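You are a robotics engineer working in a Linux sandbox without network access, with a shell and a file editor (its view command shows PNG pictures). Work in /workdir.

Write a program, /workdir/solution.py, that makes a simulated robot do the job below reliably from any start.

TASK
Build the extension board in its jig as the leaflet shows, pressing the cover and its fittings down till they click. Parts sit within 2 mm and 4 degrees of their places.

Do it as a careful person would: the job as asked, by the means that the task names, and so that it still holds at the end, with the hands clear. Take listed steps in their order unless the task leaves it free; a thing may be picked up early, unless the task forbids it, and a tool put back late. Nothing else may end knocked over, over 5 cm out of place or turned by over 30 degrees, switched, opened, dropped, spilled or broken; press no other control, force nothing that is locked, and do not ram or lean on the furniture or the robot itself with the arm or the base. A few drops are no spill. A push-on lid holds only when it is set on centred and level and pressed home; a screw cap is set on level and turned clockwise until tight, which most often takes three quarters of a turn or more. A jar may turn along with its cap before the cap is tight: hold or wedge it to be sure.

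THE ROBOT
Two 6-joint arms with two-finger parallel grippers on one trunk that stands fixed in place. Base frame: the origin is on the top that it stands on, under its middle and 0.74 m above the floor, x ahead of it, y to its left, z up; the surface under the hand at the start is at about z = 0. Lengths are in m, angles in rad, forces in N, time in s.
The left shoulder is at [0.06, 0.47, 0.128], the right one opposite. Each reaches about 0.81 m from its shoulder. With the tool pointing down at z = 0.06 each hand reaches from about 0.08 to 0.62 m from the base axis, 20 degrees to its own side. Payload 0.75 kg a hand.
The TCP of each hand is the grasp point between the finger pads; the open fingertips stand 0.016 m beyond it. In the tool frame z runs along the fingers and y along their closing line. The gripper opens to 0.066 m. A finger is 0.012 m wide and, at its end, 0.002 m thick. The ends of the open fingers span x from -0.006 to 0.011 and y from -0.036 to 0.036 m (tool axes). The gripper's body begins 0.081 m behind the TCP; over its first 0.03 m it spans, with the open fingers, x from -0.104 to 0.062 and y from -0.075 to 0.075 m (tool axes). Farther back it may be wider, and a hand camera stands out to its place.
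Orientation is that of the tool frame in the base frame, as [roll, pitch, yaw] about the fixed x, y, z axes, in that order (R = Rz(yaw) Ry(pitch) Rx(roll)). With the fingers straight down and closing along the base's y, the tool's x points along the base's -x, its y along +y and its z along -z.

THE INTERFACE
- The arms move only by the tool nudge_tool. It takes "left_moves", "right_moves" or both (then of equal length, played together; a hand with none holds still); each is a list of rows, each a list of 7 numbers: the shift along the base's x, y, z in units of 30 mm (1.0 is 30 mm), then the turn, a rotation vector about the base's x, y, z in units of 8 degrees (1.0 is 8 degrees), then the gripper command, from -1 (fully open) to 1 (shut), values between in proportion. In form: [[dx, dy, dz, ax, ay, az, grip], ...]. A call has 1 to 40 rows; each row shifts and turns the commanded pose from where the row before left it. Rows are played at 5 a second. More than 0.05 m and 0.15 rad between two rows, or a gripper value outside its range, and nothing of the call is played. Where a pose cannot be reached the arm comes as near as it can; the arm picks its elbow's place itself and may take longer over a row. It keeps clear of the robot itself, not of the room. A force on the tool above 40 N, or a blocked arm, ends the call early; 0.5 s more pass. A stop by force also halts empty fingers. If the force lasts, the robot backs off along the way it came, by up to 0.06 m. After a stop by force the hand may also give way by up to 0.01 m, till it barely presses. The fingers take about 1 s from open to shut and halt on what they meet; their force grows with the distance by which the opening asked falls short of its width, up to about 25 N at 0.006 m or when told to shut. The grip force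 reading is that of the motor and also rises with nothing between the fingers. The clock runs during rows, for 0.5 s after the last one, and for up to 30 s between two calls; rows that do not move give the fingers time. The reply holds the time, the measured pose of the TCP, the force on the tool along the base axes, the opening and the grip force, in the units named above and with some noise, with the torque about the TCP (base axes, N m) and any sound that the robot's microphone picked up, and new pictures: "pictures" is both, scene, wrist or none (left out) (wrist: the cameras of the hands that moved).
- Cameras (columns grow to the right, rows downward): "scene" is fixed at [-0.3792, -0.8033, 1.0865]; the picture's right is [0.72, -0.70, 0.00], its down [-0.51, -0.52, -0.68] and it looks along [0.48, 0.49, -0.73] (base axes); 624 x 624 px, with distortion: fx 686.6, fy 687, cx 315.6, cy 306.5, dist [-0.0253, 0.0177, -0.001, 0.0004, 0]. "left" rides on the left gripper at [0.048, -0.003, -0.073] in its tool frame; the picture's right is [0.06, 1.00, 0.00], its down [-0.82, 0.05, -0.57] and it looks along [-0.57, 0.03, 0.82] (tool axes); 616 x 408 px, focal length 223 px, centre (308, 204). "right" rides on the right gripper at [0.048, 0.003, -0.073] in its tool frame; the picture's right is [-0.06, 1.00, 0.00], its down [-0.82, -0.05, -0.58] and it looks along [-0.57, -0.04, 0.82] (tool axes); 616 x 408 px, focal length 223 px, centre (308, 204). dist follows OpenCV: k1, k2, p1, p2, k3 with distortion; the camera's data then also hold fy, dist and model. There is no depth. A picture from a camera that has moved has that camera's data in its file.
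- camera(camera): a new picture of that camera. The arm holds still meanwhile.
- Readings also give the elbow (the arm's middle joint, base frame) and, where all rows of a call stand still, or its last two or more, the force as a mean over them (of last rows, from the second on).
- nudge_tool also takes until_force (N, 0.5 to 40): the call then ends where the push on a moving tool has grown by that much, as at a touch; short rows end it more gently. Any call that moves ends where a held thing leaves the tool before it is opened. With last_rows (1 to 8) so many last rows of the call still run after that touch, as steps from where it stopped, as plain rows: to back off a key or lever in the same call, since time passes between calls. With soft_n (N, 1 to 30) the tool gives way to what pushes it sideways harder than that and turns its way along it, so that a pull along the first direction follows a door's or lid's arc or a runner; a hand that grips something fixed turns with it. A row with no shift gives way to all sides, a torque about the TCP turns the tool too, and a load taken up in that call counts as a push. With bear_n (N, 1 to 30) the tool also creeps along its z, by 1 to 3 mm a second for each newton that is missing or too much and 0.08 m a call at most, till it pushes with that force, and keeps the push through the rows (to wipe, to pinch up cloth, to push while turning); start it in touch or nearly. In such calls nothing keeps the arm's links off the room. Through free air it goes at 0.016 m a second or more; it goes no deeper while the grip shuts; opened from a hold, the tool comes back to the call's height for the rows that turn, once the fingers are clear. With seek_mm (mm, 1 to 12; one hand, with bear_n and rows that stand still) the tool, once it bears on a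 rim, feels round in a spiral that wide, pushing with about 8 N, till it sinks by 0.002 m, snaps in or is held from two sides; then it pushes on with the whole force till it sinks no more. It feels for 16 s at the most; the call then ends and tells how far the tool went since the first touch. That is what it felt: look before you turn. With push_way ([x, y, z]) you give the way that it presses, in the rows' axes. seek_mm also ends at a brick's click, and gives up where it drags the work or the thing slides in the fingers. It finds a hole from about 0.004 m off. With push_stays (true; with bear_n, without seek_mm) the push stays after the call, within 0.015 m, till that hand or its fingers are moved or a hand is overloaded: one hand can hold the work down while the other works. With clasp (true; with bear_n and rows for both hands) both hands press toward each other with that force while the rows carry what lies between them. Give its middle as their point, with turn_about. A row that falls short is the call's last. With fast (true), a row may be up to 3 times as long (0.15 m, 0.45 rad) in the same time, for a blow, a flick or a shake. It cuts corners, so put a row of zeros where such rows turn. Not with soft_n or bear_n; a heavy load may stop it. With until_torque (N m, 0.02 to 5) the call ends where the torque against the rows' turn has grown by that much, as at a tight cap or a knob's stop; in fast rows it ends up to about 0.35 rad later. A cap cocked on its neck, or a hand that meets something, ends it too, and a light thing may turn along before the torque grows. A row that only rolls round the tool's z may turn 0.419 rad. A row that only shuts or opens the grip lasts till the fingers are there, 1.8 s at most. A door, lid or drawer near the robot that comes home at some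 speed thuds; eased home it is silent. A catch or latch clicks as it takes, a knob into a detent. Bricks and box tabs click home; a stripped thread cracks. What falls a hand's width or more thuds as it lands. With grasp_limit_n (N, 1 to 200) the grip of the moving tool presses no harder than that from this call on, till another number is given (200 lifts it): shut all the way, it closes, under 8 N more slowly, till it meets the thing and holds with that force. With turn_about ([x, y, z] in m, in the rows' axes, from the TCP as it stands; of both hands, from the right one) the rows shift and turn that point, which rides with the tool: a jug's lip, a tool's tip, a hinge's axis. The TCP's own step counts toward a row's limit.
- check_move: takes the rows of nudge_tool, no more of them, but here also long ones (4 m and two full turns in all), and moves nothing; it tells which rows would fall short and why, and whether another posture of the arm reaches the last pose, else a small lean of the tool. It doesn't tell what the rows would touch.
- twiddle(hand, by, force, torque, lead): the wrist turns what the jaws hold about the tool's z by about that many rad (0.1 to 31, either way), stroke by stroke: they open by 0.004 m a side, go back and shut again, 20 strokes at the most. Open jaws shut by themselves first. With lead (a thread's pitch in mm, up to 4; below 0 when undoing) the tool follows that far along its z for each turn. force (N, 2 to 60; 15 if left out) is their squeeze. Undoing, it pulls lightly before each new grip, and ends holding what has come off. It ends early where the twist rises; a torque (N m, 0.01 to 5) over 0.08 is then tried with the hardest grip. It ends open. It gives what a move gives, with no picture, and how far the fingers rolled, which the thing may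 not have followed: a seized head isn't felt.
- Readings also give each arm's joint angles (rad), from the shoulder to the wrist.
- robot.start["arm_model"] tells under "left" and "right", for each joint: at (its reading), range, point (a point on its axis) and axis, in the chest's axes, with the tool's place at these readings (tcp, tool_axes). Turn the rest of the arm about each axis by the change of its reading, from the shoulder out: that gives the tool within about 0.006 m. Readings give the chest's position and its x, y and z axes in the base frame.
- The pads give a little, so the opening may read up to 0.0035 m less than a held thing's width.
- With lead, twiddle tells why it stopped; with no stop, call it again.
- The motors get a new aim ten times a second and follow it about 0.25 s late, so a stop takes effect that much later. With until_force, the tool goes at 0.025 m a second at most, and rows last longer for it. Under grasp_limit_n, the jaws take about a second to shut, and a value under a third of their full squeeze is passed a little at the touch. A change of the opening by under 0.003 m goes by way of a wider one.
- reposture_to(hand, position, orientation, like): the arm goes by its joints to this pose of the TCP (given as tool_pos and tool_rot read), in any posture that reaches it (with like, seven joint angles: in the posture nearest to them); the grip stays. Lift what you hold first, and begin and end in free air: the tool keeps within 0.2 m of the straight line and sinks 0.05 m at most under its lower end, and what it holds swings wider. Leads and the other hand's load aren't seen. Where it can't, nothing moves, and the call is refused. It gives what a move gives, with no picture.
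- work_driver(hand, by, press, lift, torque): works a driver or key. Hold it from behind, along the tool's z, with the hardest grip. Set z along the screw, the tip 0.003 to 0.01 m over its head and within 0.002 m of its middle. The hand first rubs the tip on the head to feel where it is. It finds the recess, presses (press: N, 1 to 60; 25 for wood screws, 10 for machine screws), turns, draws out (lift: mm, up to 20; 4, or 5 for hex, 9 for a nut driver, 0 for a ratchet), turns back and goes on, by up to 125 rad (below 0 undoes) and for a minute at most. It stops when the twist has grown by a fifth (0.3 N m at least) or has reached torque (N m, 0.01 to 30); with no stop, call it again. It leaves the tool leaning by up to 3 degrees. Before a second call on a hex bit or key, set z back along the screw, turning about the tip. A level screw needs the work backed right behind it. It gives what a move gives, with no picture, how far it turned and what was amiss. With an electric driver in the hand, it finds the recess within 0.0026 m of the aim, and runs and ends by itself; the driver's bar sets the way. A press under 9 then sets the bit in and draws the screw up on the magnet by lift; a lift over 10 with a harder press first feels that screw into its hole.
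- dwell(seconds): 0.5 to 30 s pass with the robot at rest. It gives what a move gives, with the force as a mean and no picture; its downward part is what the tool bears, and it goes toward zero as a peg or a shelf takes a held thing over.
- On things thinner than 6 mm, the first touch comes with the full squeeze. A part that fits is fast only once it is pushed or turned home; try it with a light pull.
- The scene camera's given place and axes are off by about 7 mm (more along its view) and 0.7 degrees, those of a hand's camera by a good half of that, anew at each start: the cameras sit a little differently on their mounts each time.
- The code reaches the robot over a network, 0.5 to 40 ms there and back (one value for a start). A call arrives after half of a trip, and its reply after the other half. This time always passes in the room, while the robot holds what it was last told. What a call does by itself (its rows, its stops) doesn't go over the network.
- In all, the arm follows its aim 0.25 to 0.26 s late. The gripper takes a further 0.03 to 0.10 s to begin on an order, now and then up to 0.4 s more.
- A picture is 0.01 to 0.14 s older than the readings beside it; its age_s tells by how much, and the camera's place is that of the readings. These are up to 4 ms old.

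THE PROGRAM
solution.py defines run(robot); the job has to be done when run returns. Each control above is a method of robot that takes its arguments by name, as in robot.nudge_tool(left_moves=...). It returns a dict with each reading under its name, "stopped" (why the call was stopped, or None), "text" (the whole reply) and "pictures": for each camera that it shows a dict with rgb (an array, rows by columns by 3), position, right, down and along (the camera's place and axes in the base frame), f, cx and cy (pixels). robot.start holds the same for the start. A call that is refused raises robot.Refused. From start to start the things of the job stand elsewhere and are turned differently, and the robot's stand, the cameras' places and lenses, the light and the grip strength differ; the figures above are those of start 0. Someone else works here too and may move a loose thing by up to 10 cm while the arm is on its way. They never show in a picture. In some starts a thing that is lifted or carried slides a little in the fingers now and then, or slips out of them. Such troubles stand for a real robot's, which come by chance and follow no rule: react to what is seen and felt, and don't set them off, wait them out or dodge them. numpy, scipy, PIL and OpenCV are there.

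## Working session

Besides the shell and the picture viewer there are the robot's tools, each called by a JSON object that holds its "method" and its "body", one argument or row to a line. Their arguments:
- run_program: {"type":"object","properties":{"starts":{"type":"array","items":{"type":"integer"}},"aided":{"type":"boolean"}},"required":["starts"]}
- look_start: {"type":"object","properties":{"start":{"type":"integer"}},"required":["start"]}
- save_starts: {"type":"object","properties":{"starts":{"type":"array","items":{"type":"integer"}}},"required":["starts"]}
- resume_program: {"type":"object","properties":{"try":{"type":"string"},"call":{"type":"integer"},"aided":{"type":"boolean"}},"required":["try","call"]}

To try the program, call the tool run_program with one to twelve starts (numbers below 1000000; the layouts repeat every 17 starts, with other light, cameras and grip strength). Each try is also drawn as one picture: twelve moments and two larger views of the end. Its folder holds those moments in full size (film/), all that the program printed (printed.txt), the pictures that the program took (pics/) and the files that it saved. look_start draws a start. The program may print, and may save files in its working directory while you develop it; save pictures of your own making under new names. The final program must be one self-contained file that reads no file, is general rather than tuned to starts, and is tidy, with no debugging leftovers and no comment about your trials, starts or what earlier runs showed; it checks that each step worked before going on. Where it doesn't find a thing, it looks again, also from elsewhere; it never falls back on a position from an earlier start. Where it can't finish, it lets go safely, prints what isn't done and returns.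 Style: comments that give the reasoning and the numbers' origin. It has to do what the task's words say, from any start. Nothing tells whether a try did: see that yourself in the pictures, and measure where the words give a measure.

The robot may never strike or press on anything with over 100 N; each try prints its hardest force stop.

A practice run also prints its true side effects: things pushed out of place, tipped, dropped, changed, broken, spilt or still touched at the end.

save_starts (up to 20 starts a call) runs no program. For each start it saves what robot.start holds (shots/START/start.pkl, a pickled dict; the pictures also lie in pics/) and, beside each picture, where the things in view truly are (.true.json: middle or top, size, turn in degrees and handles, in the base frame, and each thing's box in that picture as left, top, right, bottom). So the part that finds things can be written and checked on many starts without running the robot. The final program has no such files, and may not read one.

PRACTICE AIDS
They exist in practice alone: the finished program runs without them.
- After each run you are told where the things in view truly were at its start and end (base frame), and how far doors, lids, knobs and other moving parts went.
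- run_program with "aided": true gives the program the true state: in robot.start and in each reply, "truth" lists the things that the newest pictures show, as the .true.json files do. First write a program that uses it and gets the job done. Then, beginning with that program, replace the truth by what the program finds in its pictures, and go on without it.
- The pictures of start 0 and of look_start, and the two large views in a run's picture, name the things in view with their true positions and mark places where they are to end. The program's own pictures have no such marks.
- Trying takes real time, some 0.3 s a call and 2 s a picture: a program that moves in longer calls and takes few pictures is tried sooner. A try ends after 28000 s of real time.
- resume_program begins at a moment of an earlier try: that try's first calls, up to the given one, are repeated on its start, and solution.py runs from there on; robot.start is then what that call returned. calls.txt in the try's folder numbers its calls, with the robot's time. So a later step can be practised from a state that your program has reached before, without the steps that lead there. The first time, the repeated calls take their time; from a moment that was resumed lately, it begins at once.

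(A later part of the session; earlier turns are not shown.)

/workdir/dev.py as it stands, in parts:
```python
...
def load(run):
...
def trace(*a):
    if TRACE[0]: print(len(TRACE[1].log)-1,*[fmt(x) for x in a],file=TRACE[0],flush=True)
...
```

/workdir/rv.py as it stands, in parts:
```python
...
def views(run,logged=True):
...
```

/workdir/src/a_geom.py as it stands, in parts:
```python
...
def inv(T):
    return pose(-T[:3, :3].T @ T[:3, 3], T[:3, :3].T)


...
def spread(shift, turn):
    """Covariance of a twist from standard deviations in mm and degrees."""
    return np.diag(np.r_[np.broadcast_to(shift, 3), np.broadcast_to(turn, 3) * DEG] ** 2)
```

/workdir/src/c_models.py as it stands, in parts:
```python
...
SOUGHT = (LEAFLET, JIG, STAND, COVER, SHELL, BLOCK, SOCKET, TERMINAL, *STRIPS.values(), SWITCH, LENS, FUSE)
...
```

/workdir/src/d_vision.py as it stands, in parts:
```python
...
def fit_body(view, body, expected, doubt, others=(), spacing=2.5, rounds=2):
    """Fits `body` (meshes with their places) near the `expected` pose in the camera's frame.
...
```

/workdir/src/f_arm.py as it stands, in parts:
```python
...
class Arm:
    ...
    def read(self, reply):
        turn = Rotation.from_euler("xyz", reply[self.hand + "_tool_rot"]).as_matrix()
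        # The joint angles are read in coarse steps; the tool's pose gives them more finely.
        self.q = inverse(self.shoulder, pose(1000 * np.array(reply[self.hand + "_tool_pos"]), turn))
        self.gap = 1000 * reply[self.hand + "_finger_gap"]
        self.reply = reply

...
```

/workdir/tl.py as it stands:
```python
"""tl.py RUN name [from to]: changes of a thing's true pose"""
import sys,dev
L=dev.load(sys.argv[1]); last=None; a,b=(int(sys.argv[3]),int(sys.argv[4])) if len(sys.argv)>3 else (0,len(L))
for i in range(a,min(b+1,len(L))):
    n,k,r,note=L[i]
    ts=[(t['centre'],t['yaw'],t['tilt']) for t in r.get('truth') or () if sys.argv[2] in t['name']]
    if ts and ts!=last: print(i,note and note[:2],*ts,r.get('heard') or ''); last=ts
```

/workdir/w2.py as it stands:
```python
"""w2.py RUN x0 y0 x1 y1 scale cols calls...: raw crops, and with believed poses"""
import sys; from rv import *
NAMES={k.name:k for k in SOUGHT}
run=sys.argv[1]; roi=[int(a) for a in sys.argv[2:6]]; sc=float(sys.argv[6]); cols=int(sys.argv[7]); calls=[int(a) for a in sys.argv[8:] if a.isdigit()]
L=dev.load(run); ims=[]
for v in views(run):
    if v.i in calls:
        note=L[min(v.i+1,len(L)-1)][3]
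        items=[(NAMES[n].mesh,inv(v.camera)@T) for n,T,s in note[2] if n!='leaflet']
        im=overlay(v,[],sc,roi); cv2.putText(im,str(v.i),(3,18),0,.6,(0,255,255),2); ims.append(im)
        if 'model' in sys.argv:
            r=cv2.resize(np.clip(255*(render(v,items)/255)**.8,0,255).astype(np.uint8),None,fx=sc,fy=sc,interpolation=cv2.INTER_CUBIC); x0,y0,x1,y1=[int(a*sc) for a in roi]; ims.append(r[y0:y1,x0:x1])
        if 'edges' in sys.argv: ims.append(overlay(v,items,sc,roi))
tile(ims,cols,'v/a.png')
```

```bash
cd /workdir && awk '/== red strip/{p=1} /== cover/{p=0} p' runs/027_start31/trace.txt | grep -v "^[0-9]* \(fit\|reject\|home\|reg\|board\)" | cut -c1-190 | sed -n 1,90p
```

```text
47 == red strip 178.00
47 plan red strip right 0.31 20 [419.4 -225.9 0.0] [50.0 0.0 -30.0 -0.0 -0.0 -180.0] [281.1 -1.7 14.1]
49 plan red strip right -0.69 20 [418.3 -226.4 0.0] [50.0 0.0 -30.0 -0.0 -0.0 -180.0] [280.3 -2.6 14.0]
50 plan red strip right -0.69 20 [418.7 -226.5 0.0] [50.0 0.0 -30.0 -0.0 -0.0 -180.0] [280.3 -2.6 14.0]
54 grasp 6.70 [0.3 0.3 0.8 -0.1 0.2 0.3] [3.3 -1.5 0.7 0.5 0.0 0.0]
55 hand 0.35 0.36 372 [0.1 0.1 0.1 0.0 -0.1 -0.2] [-0.2 0.1 0.5 0.1 -1.2 -0.3] 6.70
55 truth [4.0 -1.8 0.4 0.6 0.0 0.2]
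56 hand 0.44 0.45 374 [-0.8 -0.0 -0.1 0.1 -0.3 -0.2] [1.1 -0.2 4.8 0.0 -10.1 -0.5] 6.70
56 truth [3.8 -2.7 -1.2 0.0 3.0 0.3]
57 hand 0.26 0.29 354 [0.3 -0.2 0.0 -0.0 0.0 -0.5] [0.2 -0.2 -0.3 0.0 -3.5 -0.5] 6.70
57 truth [3.1 -1.3 -1.5 0.1 1.0 1.2]
59 over [0.1 0.4 12.3 -0.0 -0.0 -0.0]
62 in [0.2 0.3 4.2 0.2 0.0 -0.0] () [2.8 -1.3 -0.4 0.2 2.0 0.4]
63 EV seek None (-0.00 0.00 -0.01)
63 in [-0.8 0.9 -1.2 1.1 0.1 1.1] () [2.3 -2.2 1.0 -0.9 1.0 1.2]
65 EV adrift [-6.7 -5.0 10.1 -8.7 12.5 6.6]
66 seat red strip 0.41 0.40 647 [0.2 2.4 1.3] [0.0 -1.0 0.9 0.3 -0.3 -0.1] [0.2 0.6 0.7 7.4 -0.2 0.0]
66 truth [2.7 -2.1 1.3 0.3 9.0 0.3]
66 == green strip 185.30
66 plan green strip right 0.25 20 [514.2 -468.2 0.0] [-4.0 0.0 -30.0 0.0 0.0 0.0] [295.4 -2.1 13.4]
67 plan green strip right -0.75 20 [513.9 -469.9 0.0] [-4.0 0.0 -30.0 0.0 0.0 0.0] [295.4 -2.0 14.0]
68 plan green strip right -0.75 20 [513.7 -470.3 0.0] [-4.0 0.0 -30.0 0.0 0.0 0.0] [295.4 -2.0 14.0]
72 grasp 6.70 [-0.5 -0.3 0.5 -0.1 0.0 0.1] [5.3 0.3 0.7 -0.1 0.0 0.0]
73 hand 0.47 0.48 482 [-0.3 0.1 -0.0 0.1 -0.5 -0.1] [-0.4 0.0 0.8 0.1 -1.0 -0.1] 6.70
73 truth [5.1 0.4 -0.3 -0.2 0.0 0.5]
75 hand 0.52 0.51 485 [-0.4 -0.0 -0.0 0.1 -0.0 0.0] [-0.4 -0.0 0.2 0.2 -0.3 0.0] 6.70
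75 truth [3.8 -3.3 1.2 -0.1 0.0 0.4]
76 hand 0.43 0.44 489 [-0.3 0.0 -0.0 0.0 -0.2 0.0] [-0.3 0.0 0.0 0.1 -0.5 -0.0] 6.70
76 truth [4.0 -2.8 1.4 0.0 0.0 0.2]
83 over [0.3 0.1 10.8 0.0 0.0 -0.0]
88 in [0.8 -0.3 -0.2 -0.2 -0.4 -0.1] () [3.4 -2.7 1.2 0.4 0.0 0.5]
91 seat green strip 0.44 0.45 603 [0.1 0.2 0.7] [-0.1 0.1 0.4 -0.0 -0.0 -0.3] [-0.0 -0.1 0.3 0.1 -0.2 -0.1]
91 truth [3.8 -1.3 1.1 0.2 0.0 0.1]
91 == black strip 185.30
91 plan black strip right 0.31 20 [160.6 -314.0 0.0] [-50.0 0.0 -30.0 0.0 0.0 0.0] [311.2 -2.8 13.6]
92 plan black strip right -0.69 20 [160.9 -312.7 0.0] [-50.0 0.0 -30.0 0.0 0.0 0.0] [311.3 -2.7 14.0]
93 plan black strip right -0.69 20 [161.0 -312.9 0.0] [-50.0 0.0 -30.0 0.0 0.0 0.0] [311.3 -2.7 14.0]
98 grasp 6.70 [0.3 0.3 0.6 0.2 0.1 0.2] [5.0 -2.1 0.7 0.5 1.0 0.0]
99 hand 0.42 0.51 325 [-0.8 0.2 -0.0 0.1 -0.1 0.0] [-0.1 0.2 0.9 0.3 -4.9 -0.2] 6.70
99 truth [4.5 -3.1 -3.7 0.8 4.0 0.2]
100 hand 0.25 0.26 295 [-0.9 0.2 -0.1 0.0 -0.0 -0.6] [-0.0 0.1 -3.0 0.0 4.5 -0.4] 7.00
100 truth [4.1 -2.1 -8.3 0.2 9.0 0.2]
101 hand 0.32 0.31 333 [-0.8 0.2 -0.1 0.1 -0.0 0.3] [0.0 0.3 -3.3 0.2 -1.5 0.3] 6.70
101 truth [4.0 -1.0 -5.9 0.6 6.0 0.6]
109 over [0.3 -0.4 11.4 -0.0 -0.1 0.2]
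111 in [-0.4 0.2 7.7 0.2 0.3 0.1] () [4.3 0.3 0.0 0.1 0.0 0.3]
112 EV seek hand): it sank and bears again, or i (0.00 -0.00 -0.01)
112 in [0.1 0.2 1.7 -0.4 -0.4 0.0] () [4.2 -0.3 2.0 0.2 3.0 0.6]
114 EV adrift [0.8 13.5 14.4 1.3 -2.3 -0.6]
115 seat black strip 0.24 0.21 494 [0.6 1.2 2.2] [0.8 0.3 -0.0 -0.1 -0.1 -0.1] [0.4 -0.5 1.1 1.8 0.7 0.0]
115 truth [4.7 -2.6 1.0 0.0 0.0 0.1]
115 == terminal block 185.30
115 plan terminal block left 1.15 30 [431.7 307.3 0.0] [-0.0 4.0 -25.0 0.0 0.0 -90.0] [295.4 119.6 13.5]
117 plan terminal block left 0.15 30 [430.9 306.2 0.0] [-0.0 4.0 -25.0 0.0 0.0 -90.0] [295.5 119.6 14.0]
118 plan terminal block left 0.15 30 [431.3 306.7 -0.0] [-0.0 4.0 -25.0 0.0 0.0 -90.0] [295.4 119.6 14.0]
124 grasp 16.80 [-0.2 0.5 0.7 -0.1 0.4 0.1] [1.7 -1.7 0.6 0.6 0.0 0.0]
125 hand 0.47 0.48 178 [-0.2 -0.0 -0.2 0.0 0.0 0.2] [0.1 -0.0 -0.8 0.1 -0.4 0.1] 16.80
125 truth [2.4 -1.6 0.2 1.0 0.0 0.1]
126 hand 0.27 0.27 179 [-0.2 0.0 0.1 0.0 0.1 -0.2] [-0.3 0.0 0.5 0.0 1.0 -0.2] 16.80
126 truth [3.4 -2.2 1.2 0.7 0.0 0.3]
127 hand 0.23 0.25 179 [-0.3 0.1 0.0 -0.0 0.3 -0.3] [-0.3 0.1 0.3 -0.1 1.4 -0.2] 16.80
127 truth [3.8 -2.3 1.2 0.0 0.0 0.2]
129 over [-0.1 0.2 12.3 0.1 0.2 0.2]
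131 in [-0.8 0.4 0.2 -0.0 0.1 0.1] () [3.3 -2.1 1.2 0.0 0.0 0.2]
134 seat terminal block 0.61 0.61 154 [0.1 0.5 0.8] [-0.1 -0.5 0.5 0.2 -0.2 0.1] [0.1 -0.4 0.6 0.3 -0.4 -0.0]
134 truth [3.4 -1.6 0.8 0.2 0.0 0.1]
```

```bash
cd /workdir && cat > st1.py <<'E'
import glob,re,sys
for d in sorted(sum([glob.glob(f'runs/{p}*') for p in sys.argv[1:]],[])):
    try: L=open(d+'/trace.txt').read().split('\n')
    except: continue
    kind='';out={}
    for i,l in enumerate(L):
        w=l.split()
        if len(w)>1 and w[1]=='==': kind=' '.join(w[2:-1])
        if len(w)>2 and w[1]=='truth' and w[2]!='None' and ('strip' in kind or kind in('shell','cover')):
            v=[float(x) for x in l[l.index('[')+1:l.index(']')].split()]
            out.setdefault(kind[:5],[]).append(('%d'%v[4] if 'hand' in L[i-1] or 'slid' in L[i-1] else '|%d'%v[4]))
    print(d[5:],'  '.join(k+':'+''.join(x+',' for x in v) for k,v in out.items()))
E
python st1.py 025 026 027; python tl.py 027_start31 "red contact" 47 116
```

```text
027_start26 shell:0,1,1,|0,  red s:0,0,0,|0,  green:9,16,7,|0,  black:0,2,2,|0,  cover:0,1,1,|0,
027_start29 shell:0,0,1,|0,  red s:1,0,0,|0,  green:1,0,0,|0,  black:1,0,0,|0,  cover:0,0,0,|0,
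027_start30 shell:0,0,1,|0,  red s:0,0,0,|0,  green:1,0,0,|0,  black:0,0,0,|0,  cover:0,0,0,|0,
027_start31 shell:0,0,1,|0,  red s:0,3,1,|9,  green:0,0,0,|0,  black:4,9,6,|0,  cover:0,0,0,|0,
027_start32 shell:0,1,0,|0,  red s:0,0,0,|6,|6,6,1,1,|0,  green:6,13,12,|0,  black:0,0,0,|0,  cover:0,0,0,|0,
027_start33 shell:0,0,0,|0,  red s:0,1,0,|0,  green:1,1,1,|0,  black:0,0,0,|0,  cover:0,0,0,|0,
027_start34 shell:0,0,0,|0,  red s:1,1,1,|0,  green:0,0,0,|0,  black:1,1,1,|0,  cover:0,0,0,|0,
027_start35 shell:0,0,0,|0,  red s:0,0,0,|0,  green:1,0,0,|0,  black:0,0,0,|0,  cover:0,1,0,|0,
027_start38 shell:0,0,0,|0,  red s:5,12,7,|0,  green:0,0,0,|0,  black:1,2,2,|0,  cover:0,0,0,
027_start40 shell:0,0,0,|0,  red s:1,1,1,|0,  green:1,0,1,|0,  black:0,0,0,|0,  cover:0,0,0,|0,
47 ('shell', 'verify') ([0.423, -0.228, 0.012], -91.0, 0) 
54 ('red strip', 'descend') ([0.422, -0.228, 0.012], -91.0, 0) 
55 ('red strip', 'lift') ([0.423, -0.227, 0.046], -91.0, 0) 
56 ('red strip', 'carry') ([0.282, -0.004, 0.058], -90.0, 3) 
57 ('red strip', 'near') ([0.282, -0.007, 0.04], -90.0, 1) 
58 ('red strip', 'insert') ([0.284, -0.004, 0.034], -90.0, 2) 
59 ('red strip', 'insert') ([0.284, -0.004, 0.036], -90.0, 2) 
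60 ('red strip', 'insert') ([0.284, -0.003, 0.032], -90.0, 3) 
61 ('red strip', 'insert') ([0.283, -0.004, 0.029], -90.0, 2) 
63 ('red strip', 'insert') ([0.283, -0.004, 0.025], -90.0, 1) 
64 ('red strip', 'open') ([0.283, -0.004, 0.026], -90.0, 0) 
65 ('red strip', 'verify') ([0.282, -0.004, 0.026], -90.0, 9) 
88 ('green strip', 'insert') ([0.282, -0.004, 0.026], -90.0, 8) 
89 ('green strip', 'open') ([0.284, -0.004, 0.026], -90.0, 0) 
100 ('black strip', 'carry') ([0.297, -0.004, 0.028], -97.0, 104) 
101 ('black strip', 'near') ([0.301, -0.001, 0.039], -101.0, 133) 
102 ('black strip', 'insert') ([0.303, -0.005, 0.039], -99.0, 137) 
103 ('black strip', 'insert') ([0.309, -0.012, 0.03], -90.0, 174) 
104 ('black strip', 'insert') ([0.308, -0.013, 0.03], -89.0, 174) 
105 ('black strip', 'insert') ([0.307, -0.014, 0.03], -90.0, 174) 
106 ('black strip', 'insert') ([0.307, -0.013, 0.03], -91.0, 174) 
108 ('black strip', 'insert') ([0.306, -0.014, 0.03], -91.0, 174) 
111 ('black strip', 'insert') ([0.306, -0.013, 0.03], -91.0, 174) 
112 ('black strip', 'insert') ([0.307, -0.013, 0.03], -90.0, 174) 
113 ('black strip', 'open') ([0.305, -0.013, 0.03], -90.0, 165) 
114 ('black strip', 'verify') ([0.305, -0.014, 0.03], -90.0, 166) 
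115 ('black strip', 'verify') ([0.307, -0.014, 0.03], -91.0, 174) 
```

```bash
cd /workdir && grep -h -A1 "seat .* strip" runs/027*/trace.txt | grep -v "^--" | paste - - | sed -E 's/^([0-9]+) seat (.*) strip (.*)\] \[.*\] (\[.*\])\t[0-9]+ truth \[[^ ]+ [^ ]+ [^ ]+ [^ ]+ ([^ ]+) .*/\1 \2 \3] \4 true tilt \5/' ; awk '/== red strip/{p=1} /== green/{p=0} p' runs/027_start32/trace.txt | grep -v "^[0-9]* \(fit\|reject\|home\|reg\|board\|hand\)" | cut -c1-150 | sed -n 7,24p;  python tl.py 027_start32 "red contact" 55 75
```

```text
72 red 0.41 0.45 644 [0.1 1.6 0.7] [0.0 -1.5 0.1 -0.8 -0.4 0.1] true tilt 0.0
93 green 0.50 0.49 654 [0.2 1.2 0.3] [-0.1 -1.2 0.2 -1.9 -0.0 -0.0] true tilt 0.0
114 black 0.43 0.45 646 [0.1 1.8 0.7] [-0.1 0.9 0.2 2.7 0.2 -0.6] true tilt 0.0
66 red 0.41 0.42 631 [0.3 0.8 0.7] [0.2 0.5 0.2 2.1 0.3 0.2] true tilt 0.0
83 green 0.44 0.45 652 [0.5 0.9 0.8] [-0.5 0.9 0.4 3.7 0.2 -0.0] true tilt 0.0
107 black 0.39 0.38 643 [0.4 0.9 0.4] [-0.3 0.6 0.2 0.4 -0.1 0.2] true tilt 0.0
72 red 0.36 0.36 619 [0.2 1.2 0.8] [0.2 -0.9 0.1 -0.8 -0.4 -0.2] true tilt 0.0
94 green 0.43 0.43 586 [0.3 1.2 1.3] [-0.2 -0.3 0.7 -1.9 0.3 -0.6] true tilt 0.0
115 black 0.41 0.41 592 [0.6 0.4 0.4] [0.6 -0.2 0.1 -0.6 -0.2 -0.1] true tilt 0.0
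66 red 0.41 0.40 647 [0.2 2.4 1.3] [0.2 0.6 0.7 7.4 -0.2 0.0] true tilt 9.0
91 green 0.44 0.45 603 [0.1 0.2 0.7] [-0.0 -0.1 0.3 0.1 -0.2 -0.1] true tilt 0.0
115 black 0.24 0.21 494 [0.6 1.2 2.2] [0.4 -0.5 1.1 1.8 0.7 0.0] true tilt 0.0
73 red 0.18 0.18 646 [2.2 1.2 1.1] [-2.0 0.3 -0.2 2.7 -0.5 0.5] true tilt 6.0
75 red 0.04 0.07 395 [1.1 1.7 5.3] [-0.8 0.6 -4.3 -1.6 -0.6 -0.6] true tilt 6.0
97 red 0.32 0.30 649 [0.1 1.2 0.4] [0.1 -0.4 0.3 -0.7 -0.0 -0.5] true tilt 0.0
117 green 0.35 0.34 656 [0.1 1.2 1.1] [-0.0 0.3 0.8 2.3 0.1 0.6] true tilt 0.0
135 black 0.36 0.34 597 [0.4 0.8 0.7] [0.4 -0.5 0.1 -1.5 -0.3 -0.2] true tilt 0.0
68 red 0.43 0.44 637 [0.2 0.4 0.4] [-0.2 0.1 -0.2 -0.2 0.1 0.1] true tilt 0.0
88 green 0.49 0.46 571 [0.4 0.5 0.7] [-0.3 -0.2 -0.2 0.9 -0.3 -0.0] true tilt 0.0
184 black 0.47 0.46 578 [0.1 1.0 0.5] [0.1 -0.1 -0.2 -2.3 0.1 0.2] true tilt 0.0
73 red 0.44 0.47 636 [0.2 2.0 1.1] [0.1 -0.9 0.2 -1.3 -0.5 0.8] true tilt 0.0
93 green 0.51 0.47 636 [0.2 1.3 0.7] [0.1 -1.0 0.3 -0.9 -0.3 0.2] true tilt 0.0
113 black 0.42 0.39 645 [0.7 0.7 0.4] [-0.6 0.4 0.1 -0.6 -0.2 0.0] true tilt 0.0
63 red 0.37 0.39 645 [0.0 1.6 0.6] [0.0 -1.1 0.4 -2.4 0.0 0.3] true tilt 0.0
82 green 0.39 0.42 586 [0.4 1.2 0.4] [0.4 0.5 0.3 0.2 -0.1 -0.4] true tilt 0.0
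105 black 0.36 0.34 589 [0.2 0.6 0.5] [-0.1 -0.5 0.3 -1.5 -0.1 0.0] true tilt 0.0
69 red 0.38 0.39 655 [0.3 0.7 0.3] [0.2 -0.3 0.0 -1.0 0.2 0.2] true tilt 0.0
85 green 0.44 0.44 654 [0.2 1.4 0.6] [0.2 -1.1 0.2 -2.8 -0.2 0.1] true tilt 0.0
107 black 0.38 0.38 594 [0.3 1.0 0.9] [-0.2 -0.6 -0.4 -4.0 -0.2 -0.0] true tilt 0.0
70 red 0.35 0.36 659 [0.2 0.6 0.5] [0.1 -0.4 0.1 -1.7 0.2 -0.2] true tilt 0.0
89 green 0.39 0.44 667 [0.1 1.2 1.0] [0.1 -1.1 0.6 -3.8 0.1 -0.1] true tilt 0.0
110 black 0.35 0.35 596 [1.0 1.0 0.3] [1.0 -0.8 -0.0 -4.0 -0.1 -0.2] true tilt 0.0
60 truth [-1.9 90.8 -0.6 -180.0 0.0 0.3]
61 truth [-3.1 90.8 -0.2 179.7 0.0 0.2]
67 over [-0.2 -0.3 11.1 0.1 -0.0 -0.0]
69 in [-0.8 -0.2 7.3 0.2 0.4 -0.1] () [-2.1 91.1 1.4 179.9 1.0 0.4]
70 EV seek None (-0.00 0.00 -0.00)
70 in [-1.9 0.1 2.4 0.4 1.0 0.9] () [-3.3 91.1 6.3 179.0 6.0 1.1]
72 EV adrift [1.9 2.5 4.9 -2.6 -10.3 -3.3]
73 seat red strip 0.18 0.18 646 [2.2 1.2 1.1] [-1.0 0.6 0.3 -0.0 0.2 -0.1] [-2.0 0.3 -0.2 2.7 -0.5 0.5]
73 truth [-4.4 92.7 8.6 -179.2 6.0 0.1]
75 seat red strip 0.04 0.07 395 [1.1 1.7 5.3] [-0.1 -0.6 -1.7 0.1 0.2 -0.2] [-0.8 0.6 -4.3 -1.6 -0.6 -0.6]
75 truth [-4.4 92.7 8.6 -179.2 6.0 0.1]
75 EV setback red strip verify the red strip does not lie in its place
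75 == red strip 206.20
77 lost red strip 0.62 0.83 [237.4 -53.7 14.0]
77 new red strip 0 0.91 [240.0 41.8 19.0]
78 plan red strip right 0.50 20 [238.0 39.8 20.8] [50.0 0.0 -30.0 -0.0 -0.0 -180.0] [235.2 -54.3 14.0]
79 plan red strip right -0.48 20 [235.3 41.4 23.1] [50.0 0.0 -30.0 -0.0 -0.0 -180.0] [236.1 -54.4 14.0]
80 plan red strip right -0.54 20 [235.1 39.9 18.9] [50.0 0.0 -30.0 -0.0 -0.0 -180.0] [236.2 -54.3 14.3]
55 ('red strip', 'descend') ([0.28, -0.325, 0.017], -90.0, 0) 
58 ('red strip', 'descend') ([0.279, -0.325, 0.017], -90.0, 0) 
59 ('red strip', 'lift') ([0.278, -0.324, 0.052], -90.0, 0) 
60 ('red strip', 'carry') ([0.233, 0.036, 0.058], 90.0, 0) 
61 ('red strip', 'near') ([0.232, 0.038, 0.044], 90.0, 0) 
62 ('red strip', 'insert') ([0.235, 0.037, 0.038], 90.0, 0) 
63 ('red strip', 'insert') ([0.235, 0.037, 0.037], 90.0, 0) 
64 ('red strip', 'insert') ([0.234, 0.037, 0.035], 90.0, 0) 
65 ('red strip', 'insert') ([0.234, 0.038, 0.036], 90.0, 0) 
66 ('red strip', 'insert') ([0.234, 0.036, 0.034], 90.0, 0) 
67 ('red strip', 'insert') ([0.234, 0.037, 0.037], 90.0, 0) 
68 ('red strip', 'insert') ([0.234, 0.038, 0.034], 90.0, 1) 
70 ('red strip', 'insert') ([0.233, 0.039, 0.034], 90.0, 6) 
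71 ('red strip', 'open') ([0.233, 0.039, 0.034], 91.0, 6) 
```

```bash
cd /workdir && export OMP_NUM_THREADS=1; grep "red strip" runs/027_start32/trace.txt | cut -c1-150 | sed -n 1,22p; grep -E "^(59|60|61) hand" runs/027_start32/trace.txt; cat rv.py; python w2.py 027_start32 0 0 616 408 1 2 52 53 54 edges
```

```text
2 fit red strip 0 0.50 0.16 296 2.71 [278.9 -324.7 5.0]
2 new red strip 0 0.71 [280.3 -322.7 5.2]
10 fit red strip 0 0.42 0.24 396 7.40 [279.4 -325.4 5.0]
18 reject red strip 0 0.25 0.09 189 1.27 [364.1 455.5 0.0]
21 reject red strip 0 0.29 0.18 334 3.31 [422.4 -517.7 0.0]
22 fit red strip 0 0.58 0.20 127 2.26 [282.3 -231.7 5.0]
23 reject red strip 0 0.32 0.16 446 3.35 [411.6 -520.8 0.0]
28 fit red strip 0 0.16 0.33 96 5.54 [282.7 -229.1 5.0]
50 == red strip 198.60
50 plan red strip right 0.21 20 [279.9 -233.2 5.0] [50.0 0.0 -30.0 -0.0 -0.0 -180.0] [235.6 -54.2 14.6]
52 fit red strip 0 0.59 0.14 298 8.03 [282.1 -232.8 5.0]
52 plan red strip right -0.79 20 [282.8 -231.2 5.0] [50.0 0.0 -30.0 -0.0 -0.0 -180.0] [235.9 -54.2 14.0]
53 fit red strip 0 0.57 0.11 366 10.17 [283.0 -230.8 5.0]
53 plan red strip right -0.79 20 [283.2 -230.9 5.0] [50.0 0.0 -30.0 -0.0 -0.0 -180.0] [235.9 -54.2 14.0]
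73 seat red strip 0.18 0.18 646 [2.2 1.2 1.1] [-1.0 0.6 0.3 -0.0 0.2 -0.1] [-2.0 0.3 -0.2 2.7 -0.5 0.5]
75 seat red strip 0.04 0.07 395 [1.1 1.7 5.3] [-0.1 -0.6 -1.7 0.1 0.2 -0.2] [-0.8 0.6 -4.3 -1.6 -0.6 -0.6]
75 EV setback red strip verify the red strip does not lie in its place
75 == red strip 206.20
77 lost red strip 0.62 0.83 [237.4 -53.7 14.0]
77 fit red strip 0 0.62 0.24 578 5.73 [235.6 37.7 21.9]
77 fit red strip 1 0.33 0.19 573 4.55 [231.5 43.4 25.8]
77 new red strip 0 0.91 [240.0 41.8 19.0]
59 hand 0.08 0.09 350 [0.0 0.1 0.0 -0.0 -0.0 0.1] [0.1 -0.0 4.4 -0.0 -2.8 -0.1] 7.00
60 hand 0.26 0.27 346 [-0.1 0.1 -0.0 0.0 0.0 -0.1] [0.0 0.1 -0.5 -0.0 -1.4 -0.1] 7.00
61 hand 0.16 0.16 289 [0.1 0.1 0.0 0.0 -0.0 0.1] [-0.0 0.1 -0.3 0.0 -1.0 0.0] 7.00
"""Views of a logged run, with the calibration that the run had (or none)."""
from vis import *
from h_room import *
from lay import truth,shot_truth,KIND
class R: pass
def arms_of(L):
    r=R(); r.start=L[0][2]; return [Arm(r,h) for h in('left','right')]
def views(run,logged=True):
    L=dev.load(run); arms=arms_of(L)
    for i,(n,k,r,note) in enumerate(L):
        for j,a in enumerate(arms):
            if a.hand in (r.get('pictures') or {}):
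                a.read(r)
                if logged and i+1<len(L) and L[i+1][3]: a.offsets,a.mount,_,a.stand=(*L[i+1][3][3][j],np.eye(4))[:4]
                v=a.view(); v.i,v.note,v.reply=i,note,r; yield v
```

View /workdir/v/a.png

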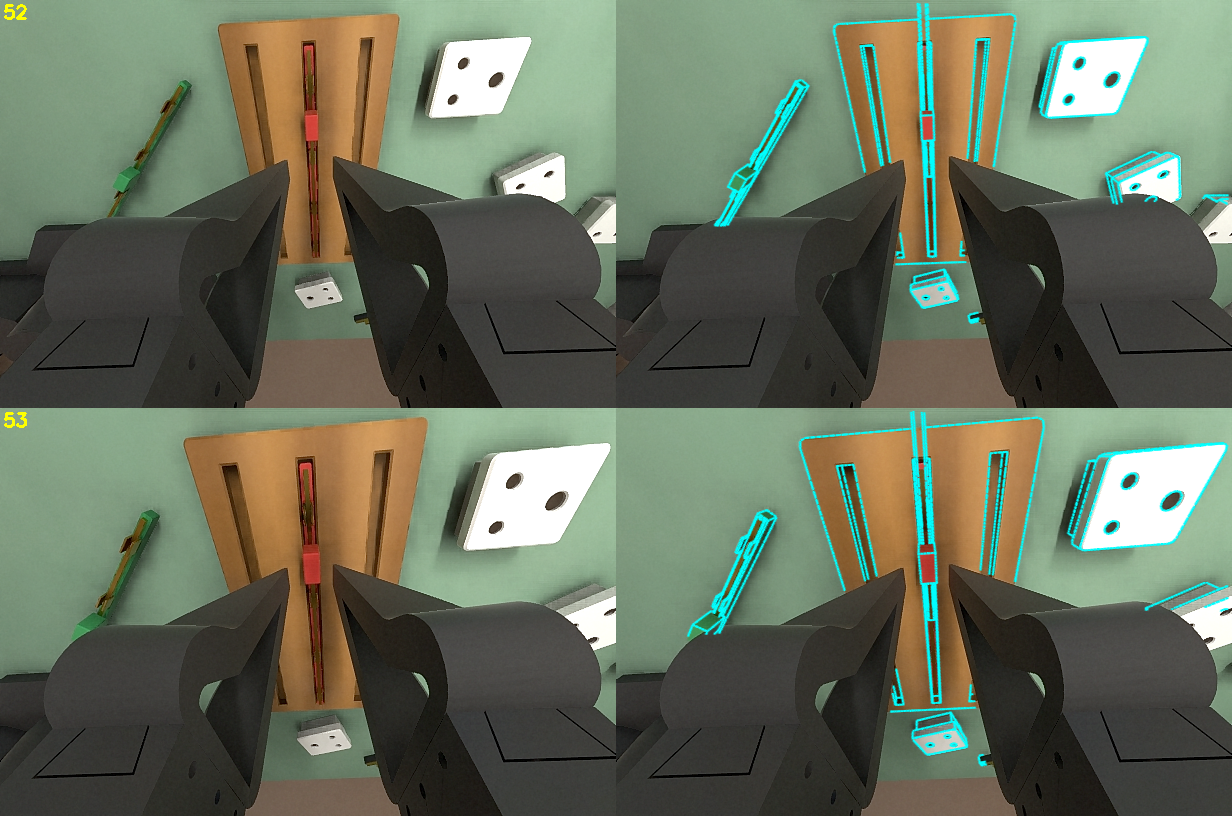

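```bash
cd /workdir && export OMP_NUM_THREADS=1; cp -r src old/src7; cat > z12.py <<'E'
import sys,glob; from rv import *
from j_lookout import *
NAMES={k.name:k for k in SOUGHT}
for run in sys.argv[1:]:
    L=dev.load(run); out=[]
    for v in views(run):
        if v.note and v.note[0] in('green strip','black strip','terminal block','cover') and v.note[1] in('carry','near'):
            note=L[v.i+1][3]
            things=[(NAMES[n],T,s) for n,T,s in note[2]]
            for k,T,s in things:
                if s is not None and 'strip' in k.name:
                    seen=inv(v.camera)@T
                    scene=[(kk.mesh,inv(v.camera)@TT) for kk,TT,ss in things if TT is not T]
                    f=fit_body(v,k.body,seen,spread((1,0.7,0.7),(4,0.3,0.3)),scene)
                    t=[x['tilt'] for x in v.reply['truth'] if x['name']==dev.NAMES[k.name]]
                    if v.note[0]!='cover' and v.note[0]!='terminal block': out.append('%d%s q%.2f r%.1f/%s'%(v.i,k.name[0],f.quality,dev.tw(inv(seen)@f.T)[3],t and t[0]))
    print(run,'  '.join(out))
E
python z12.py 027_start{26,29,30,31,33,34,35,38,40}; sed -n 110,257p src/d_vision.py
```

```text
027_start26 82r q0.17 r-1.1/12  83r q0.19 r-0.3/12  102g q0.36 r5.2/0  102r q0.42 r1.6/0  103g q0.39 r6.6/0  103r q0.39 r1.9/0
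027_start29 74r q0.24 r6.4/0  75r q0.37 r6.3/0  94r q0.33 r2.2/0  94g q0.39 r-6.3/0  95r q0.31 r2.3/0  95g q0.40 r-5.9/0
027_start30 82r q0.31 r5.6/0  83r q0.38 r5.0/0  106r q0.42 r3.0/0  106g q0.32 r-4.9/0  107r q0.37 r2.7/0  107g q0.37 r-2.9/0
027_start31 75r q0.34 r11.2/9  76r q0.35 r8.9/9  100r q0.13 r2.7/104  100g q0.20 r1.3/0  101r q0.08 r-0.4/133  101g q0.22 r-2.9/0
027_start33 78r q0.27 r2.8/0  79r q0.39 r4.1/0  169g q0.34 r-1.0/0  169r q0.41 r2.1/0  170g q0.37 r-4.2/0  170r q0.35 r0.8/0
027_start34 83r q0.25 r7.6/0  84r q0.40 r-0.9/0  103r q0.43 r2.8/0  103g q0.48 r-1.0/0  104r q0.41 r4.0/0  104g q0.40 r0.7/0
027_start35 72r q0.29 r3.0/0  73r q0.31 r0.7/0  92g q0.30 r-0.9/0  92r q0.25 r2.9/0  93g q0.35 r3.2/0  93r q0.30 r1.4/0
027_start38 78r q0.38 r5.4/0  79r q0.39 r6.3/0  95g q0.35 r6.1/0  95r q0.35 r2.5/0  96g q0.39 r5.9/0  96r q0.34 r1.6/0
027_start40 80r q0.31 r3.5/0  81r q0.38 r5.0/0  98r q0.32 r3.9/0  98g q0.32 r3.6/0  99r q0.30 r1.5/0  99g q0.36 r4.3/0
        # Steps of at most 0.5 mm are thinned to the wanted spacing, which is in pixels.
        counts = np.ceil(np.linalg.norm(b - a, axis=1) / 0.5).astype(int)
        which = np.repeat(np.arange(len(edges)), counts)
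        share = (np.arange(len(which)) - (np.cumsum(counts) - counts)[which] + 0.5) / counts[which]
        points = a[which] + (b - a)[which] * share[:, None]
        in_camera = carry(T, points)
        uv = self.project(in_camera)
        tangent = self.project(carry(T, points + ((b - a) / counts[:, None])[which])) - uv
        length = np.linalg.norm(tangent, axis=1) * ((in_camera[:, 2] > 15) & self.shows(uv, 3))
        keep = np.flatnonzero(np.diff(np.floor(np.cumsum(length) / spacing), prepend=0))
        normal = tangent[keep, ::-1] * [-1, 1] / length[keep, None]
        return points[keep], uv[keep], normal, edges[which[keep]], share[keep]


class Edges:
    """The visible edge points of one body, each with its match score at every offset."""

    def __init__(self, view, body, T, others, reach, spacing, most=450):
        self.view = view
        scene = [(mesh, T @ place) for mesh, place in body] + others
        found = [view.edge_points(mesh, T @ place, spacing) for mesh, place in body]
        X = np.vstack([carry(place, f[0]) for (_, place), f in zip(body, found)])
        uv, normal, self.edge, self.share = (np.concatenate([f[k] for f in found]) for k in (1, 2, 3, 4))
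        self.piece = np.repeat(np.arange(len(body)), [len(f[0]) for f in found])
        keep = np.arange(len(X))
        if len(X):
            beside = uv[:, None] + normal[:, None] * np.array([-0.1, 0.1])[:, None]
            colour, depth, _ = view.cast(scene, beside.reshape(-1, 2))
            keep = np.flatnonzero((depth.reshape(-1, 2).max(1) > carry(T, X)[:, 2] - 0.3)
                                  & (np.abs(colour[::2] - colour[1::2]).max(1) > 14)
                                  & view.shows(uv + 2.5 * normal) & view.shows(uv - 2.5 * normal))
        self.visible = len(keep)
        if len(keep) > most:
            keep = keep[np.linspace(0, len(keep) - 1, most).astype(int)]
        self.X, self.uv, self.normal = X[keep], uv[keep], normal[keep]
        self.edge, self.share, self.piece = self.edge[keep], self.share[keep], self.piece[keep]
        self.count = len(keep)
        # Parallel edges share their errors, so many of their points count as only twenty. This also
        # keeps the few edges across a long part from being outvoted by those along it.
        self.vote = 1 / (1 + ((self.normal @ self.normal.T) ** 12).sum(1) / 20)
        if self.count:
            self._match(scene, int(reach / STEP))

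    def _match(self, scene, reach):
        view, uv, normal = self.view, self.uv[:, None], self.normal[:, None]

        def line(half):
            return uv + normal * ((np.arange(-half, half) + 0.5) * STEP)[:, None]

        predicted = view.cast(scene, line(HALF).reshape(-1, 2))[0].reshape(self.count, -1, 3)
        window = np.hanning(2 * HALF + 1)[1:-1, None] ** 0.5
        predicted = slopes(np.minimum(ndimage.gaussian_filter1d(predicted, 1 / STEP, 1, mode="nearest"), view.ceiling))
        predicted *= window
        expected = np.linalg.norm(predicted, axis=(1, 2)) + 1e-6
        points, tangent = line(HALF + reach), normal[..., ::-1] * [-1, 1]
        actual = slopes(sum(view.sample(points + k * tangent) for k in (-0.8, 0, 0.8)) / 3)
        actual *= view.shows(points)[:, 1:, None]
        slides = np.lib.stride_tricks.sliding_window_view(actual, 2 * HALF - 1, axis=1)
        match = np.einsum("nsct,ntc->ns", slides, predicted * window / expected[:, None, None])
        energy = np.einsum("nsct,nsct,t->ns", slides, slides, window[:, 0] ** 2)
        # Correlation, damped where the picture's edge is far weaker than predicted or than noise.
        floor = (0.15 * expected[:, None]) ** 2 + 2.0 ** 2
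        self.score = np.maximum(match / np.sqrt(energy + floor), 0) ** 2
        left, mid, right = match[:, :-2], match[:, 1:-1], match[:, 2:]
        peak = (mid > left) & (mid >= right)
        shift = 0.5 * (left - right) / np.minimum(left - 2 * mid + right, -1e-6)
        self.reach = reach
        self.peak_at = (np.arange(1 - reach, reach) + np.where(peak, shift, 0)) * STEP
        self.peak_score = np.where(peak, self.score[:, 1:-1], 0)

    def offsets(self, T):
        """How far the points have moved across their edges at pose T, and its derivative."""
        points = carry(T, self.X)
        moved = ((self.view.project(points) - self.uv) * self.normal).sum(1)
        pull = np.c_[self.normal, -(self.normal * points[:, :2]).sum(1) / points[:, 2]]
        pull = (pull * self.view.f / points[:, 2:]) @ T[:3, :3]
        return moved, np.c_[pull, np.cross(self.X, pull)]

    def nearest(self, moved, width):
        """For each point the best peak within about `width` px: its distance and its weight."""
        miss = self.peak_at - moved[:, None]
        weight = self.peak_score ** 2 * np.exp(-0.5 * (miss / width) ** 2)
        best = weight.argmax(1), np.arange(self.count)
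        return miss[best[::-1]], weight[best[::-1]]


class Fit:
    """A body's pose in the camera, what the picture says about it, and how well it matches."""

    def __init__(self, T):
        self.T, self.quality, self.count, self.surprise = T, 0.0, 0, 0.0
        self.information, self.gradient, self.doubt = np.zeros((6, 6)), np.zeros(6), None


def settle(edges, T, expected, stiffness, widths):
    """Robust Gauss-Newton steps from T, held to the expected pose by its uncertainty."""
    fit = Fit(T)
    for width in widths:
        moved, J = edges.offsets(fit.T)
        miss, weight = edges.nearest(moved, width)
        weight = weight * edges.vote / 0.25 ** 2  # a clear edge is found to a quarter of a pixel
        fit.information, gradient = J.T @ (J * weight[:, None]), J.T @ (weight * miss)
        step = np.linalg.solve(fit.information + stiffness,
                               gradient - stiffness @ to_twist(inv(expected) @ fit.T))
        fit.T, fit.gradient = fit.T @ from_twist(step), gradient - fit.information @ step
    fit.quality = np.average(np.sqrt(edges.nearest(edges.offsets(fit.T)[0], 0.6)[1]), weights=edges.vote)
    fit.count, fit.doubt = edges.visible, np.linalg.inv(fit.information + stiffness)
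    fit.edges = edges  #dev
    off = to_twist(inv(expected) @ fit.T)
    fit.surprise = off @ stiffness @ off
    return fit


def fit_body(view, body, expected, doubt, others=(), spacing=2.5, rounds=2):
    """Fits `body` (meshes with their places) near the `expected` pose in the camera's frame.

    `doubt` is the covariance of that pose as a twist in the body's frame, and `others` are meshes
    with poses in the camera's frame that hide the body or show behind it.
    """
    others, stiffness, fit = list(others), np.linalg.inv(doubt), Fit(expected)
    root = np.linalg.cholesky((doubt + doubt.T) / 2)
    middle = np.mean([carry(place, (m.low + m.high) / 2) for m, place in body], 0)
    blur = np.sqrt(np.linalg.eigvalsh(doubt[:3, :3])[-1]) * view.f / np.linalg.norm(carry(expected, middle))
    edges = Edges(view, body, expected, others, np.clip(3 * blur + 3, 5, 30), spacing, 250)
    if edges.count < 8:
        return fit
    # Many poses are tried on the score curves at once, in ever smaller clouds round the best.
    J = edges.offsets(expected)[1] @ root
    random, best = np.random.default_rng(0), np.zeros((1, 6))
    scale = max(np.sqrt((J ** 2).sum(1).mean()), 0.5)
    for size in (1.3, 0.5, 0.2, 0.08):
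        if size < 1 and size * scale < 0.4:
            break
        tried = np.vstack([best, best[np.arange(900) % len(best)] + size * random.normal(size=(900, 6))])
        slack = int(np.clip(0.5 * size * scale / STEP, 1, 7))
        curves = ndimage.gaussian_filter1d(ndimage.maximum_filter1d(edges.score, slack, 1), slack / 2, 1)
        at = np.round(tried @ J.T / STEP).astype(int) + edges.reach
        curves = np.pad(curves, ((0, 0), (1, 1)))
        merit = curves[np.arange(edges.count), np.clip(at + 1, 0, 2 * edges.reach + 2)] @ edges.vote / edges.vote.sum()
        best = tried[np.argsort(0.003 * (tried ** 2).sum(1) - merit)[:12]]
    fit = max((settle(edges, expected @ from_twist(root @ guess), expected, stiffness, (2, 1.5, 1, 0.7))
               for guess in best[:3]), key=lambda f: f.quality - 0.003 * f.surprise)
    for _ in range(rounds):
        edges = Edges(view, body, fit.T, others, 4, spacing)
        if edges.count < 8:
            return Fit(expected)
        fit = settle(edges, fit.T, expected, stiffness, (1.5, 1, 0.7, 0.5, 0.5))
    return fit
```

```bash
cd /workdir && export OMP_NUM_THREADS=1; sed -i "s|dev.tw(inv(seen)@f.T)\[3\]|carry(inv(seen)@f.T,k.grip_at+8*Z)[1]|" z12.py; python z12.py 027_start{26,29,30,31,33,34,35,38,40}; python tl.py 027_start26 "red contact" 70 116
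```

```text
027_start26 82r q0.17 r0.5/12  83r q0.19 r-0.0/12  102g q0.36 r-1.4/0  102r q0.42 r-0.7/0  103g q0.39 r-1.8/0  103r q0.39 r-0.8/0
027_start29 74r q0.24 r-1.9/0  75r q0.37 r-1.9/0  94r q0.33 r-1.0/0  94g q0.39 r2.0/0  95r q0.31 r-0.9/0  95g q0.40 r1.6/0
027_start30 82r q0.31 r-1.7/0  83r q0.38 r-1.5/0  106r q0.42 r-0.2/0  106g q0.32 r1.2/0  107r q0.37 r-0.3/0  107g q0.37 r1.0/0
027_start31 75r q0.34 r-3.8/9  76r q0.35 r-3.1/9  100r q0.13 r-0.7/104  100g q0.20 r-1.0/0  101r q0.08 r0.2/133  101g q0.22 r0.8/0
027_start33 78r q0.27 r-1.2/0  79r q0.39 r-2.0/0  169g q0.34 r0.4/0  169r q0.41 r-0.7/0  170g q0.37 r1.6/0  170r q0.35 r-0.3/0
027_start34 83r q0.25 r-2.4/0  84r q0.40 r0.1/0  103r q0.43 r-0.8/0  103g q0.48 r-0.5/0  104r q0.41 r-1.2/0  104g q0.40 r-0.6/0
027_start35 72r q0.29 r-1.1/0  73r q0.31 r-0.3/0  92g q0.30 r0.5/0  92r q0.25 r-0.8/0  93g q0.35 r-0.6/0  93r q0.30 r-0.4/0
027_start38 78r q0.38 r-1.6/0  79r q0.39 r-1.8/0  95g q0.35 r-2.1/0  95r q0.35 r-0.7/0  96g q0.39 r-2.0/0  96r q0.34 r-0.2/0
027_start40 80r q0.31 r-1.1/0  81r q0.38 r-1.6/0  98r q0.32 r-1.0/0  98g q0.32 r-1.4/0  99r q0.30 r-0.1/0  99g q0.36 r-1.4/0
70 ('red strip', 'open') ([0.184, -0.006, 0.026], -90.0, 0) 
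82 ('green strip', 'carry') ([0.186, -0.005, 0.026], -90.0, 12) 
84 ('green strip', 'insert') ([0.184, -0.006, 0.026], -90.0, 0) 
91 ('green strip', 'open') ([0.184, -0.005, 0.026], -90.0, 0) 
105 ('black strip', 'insert') ([0.183, -0.006, 0.026], -90.0, 0) 
```

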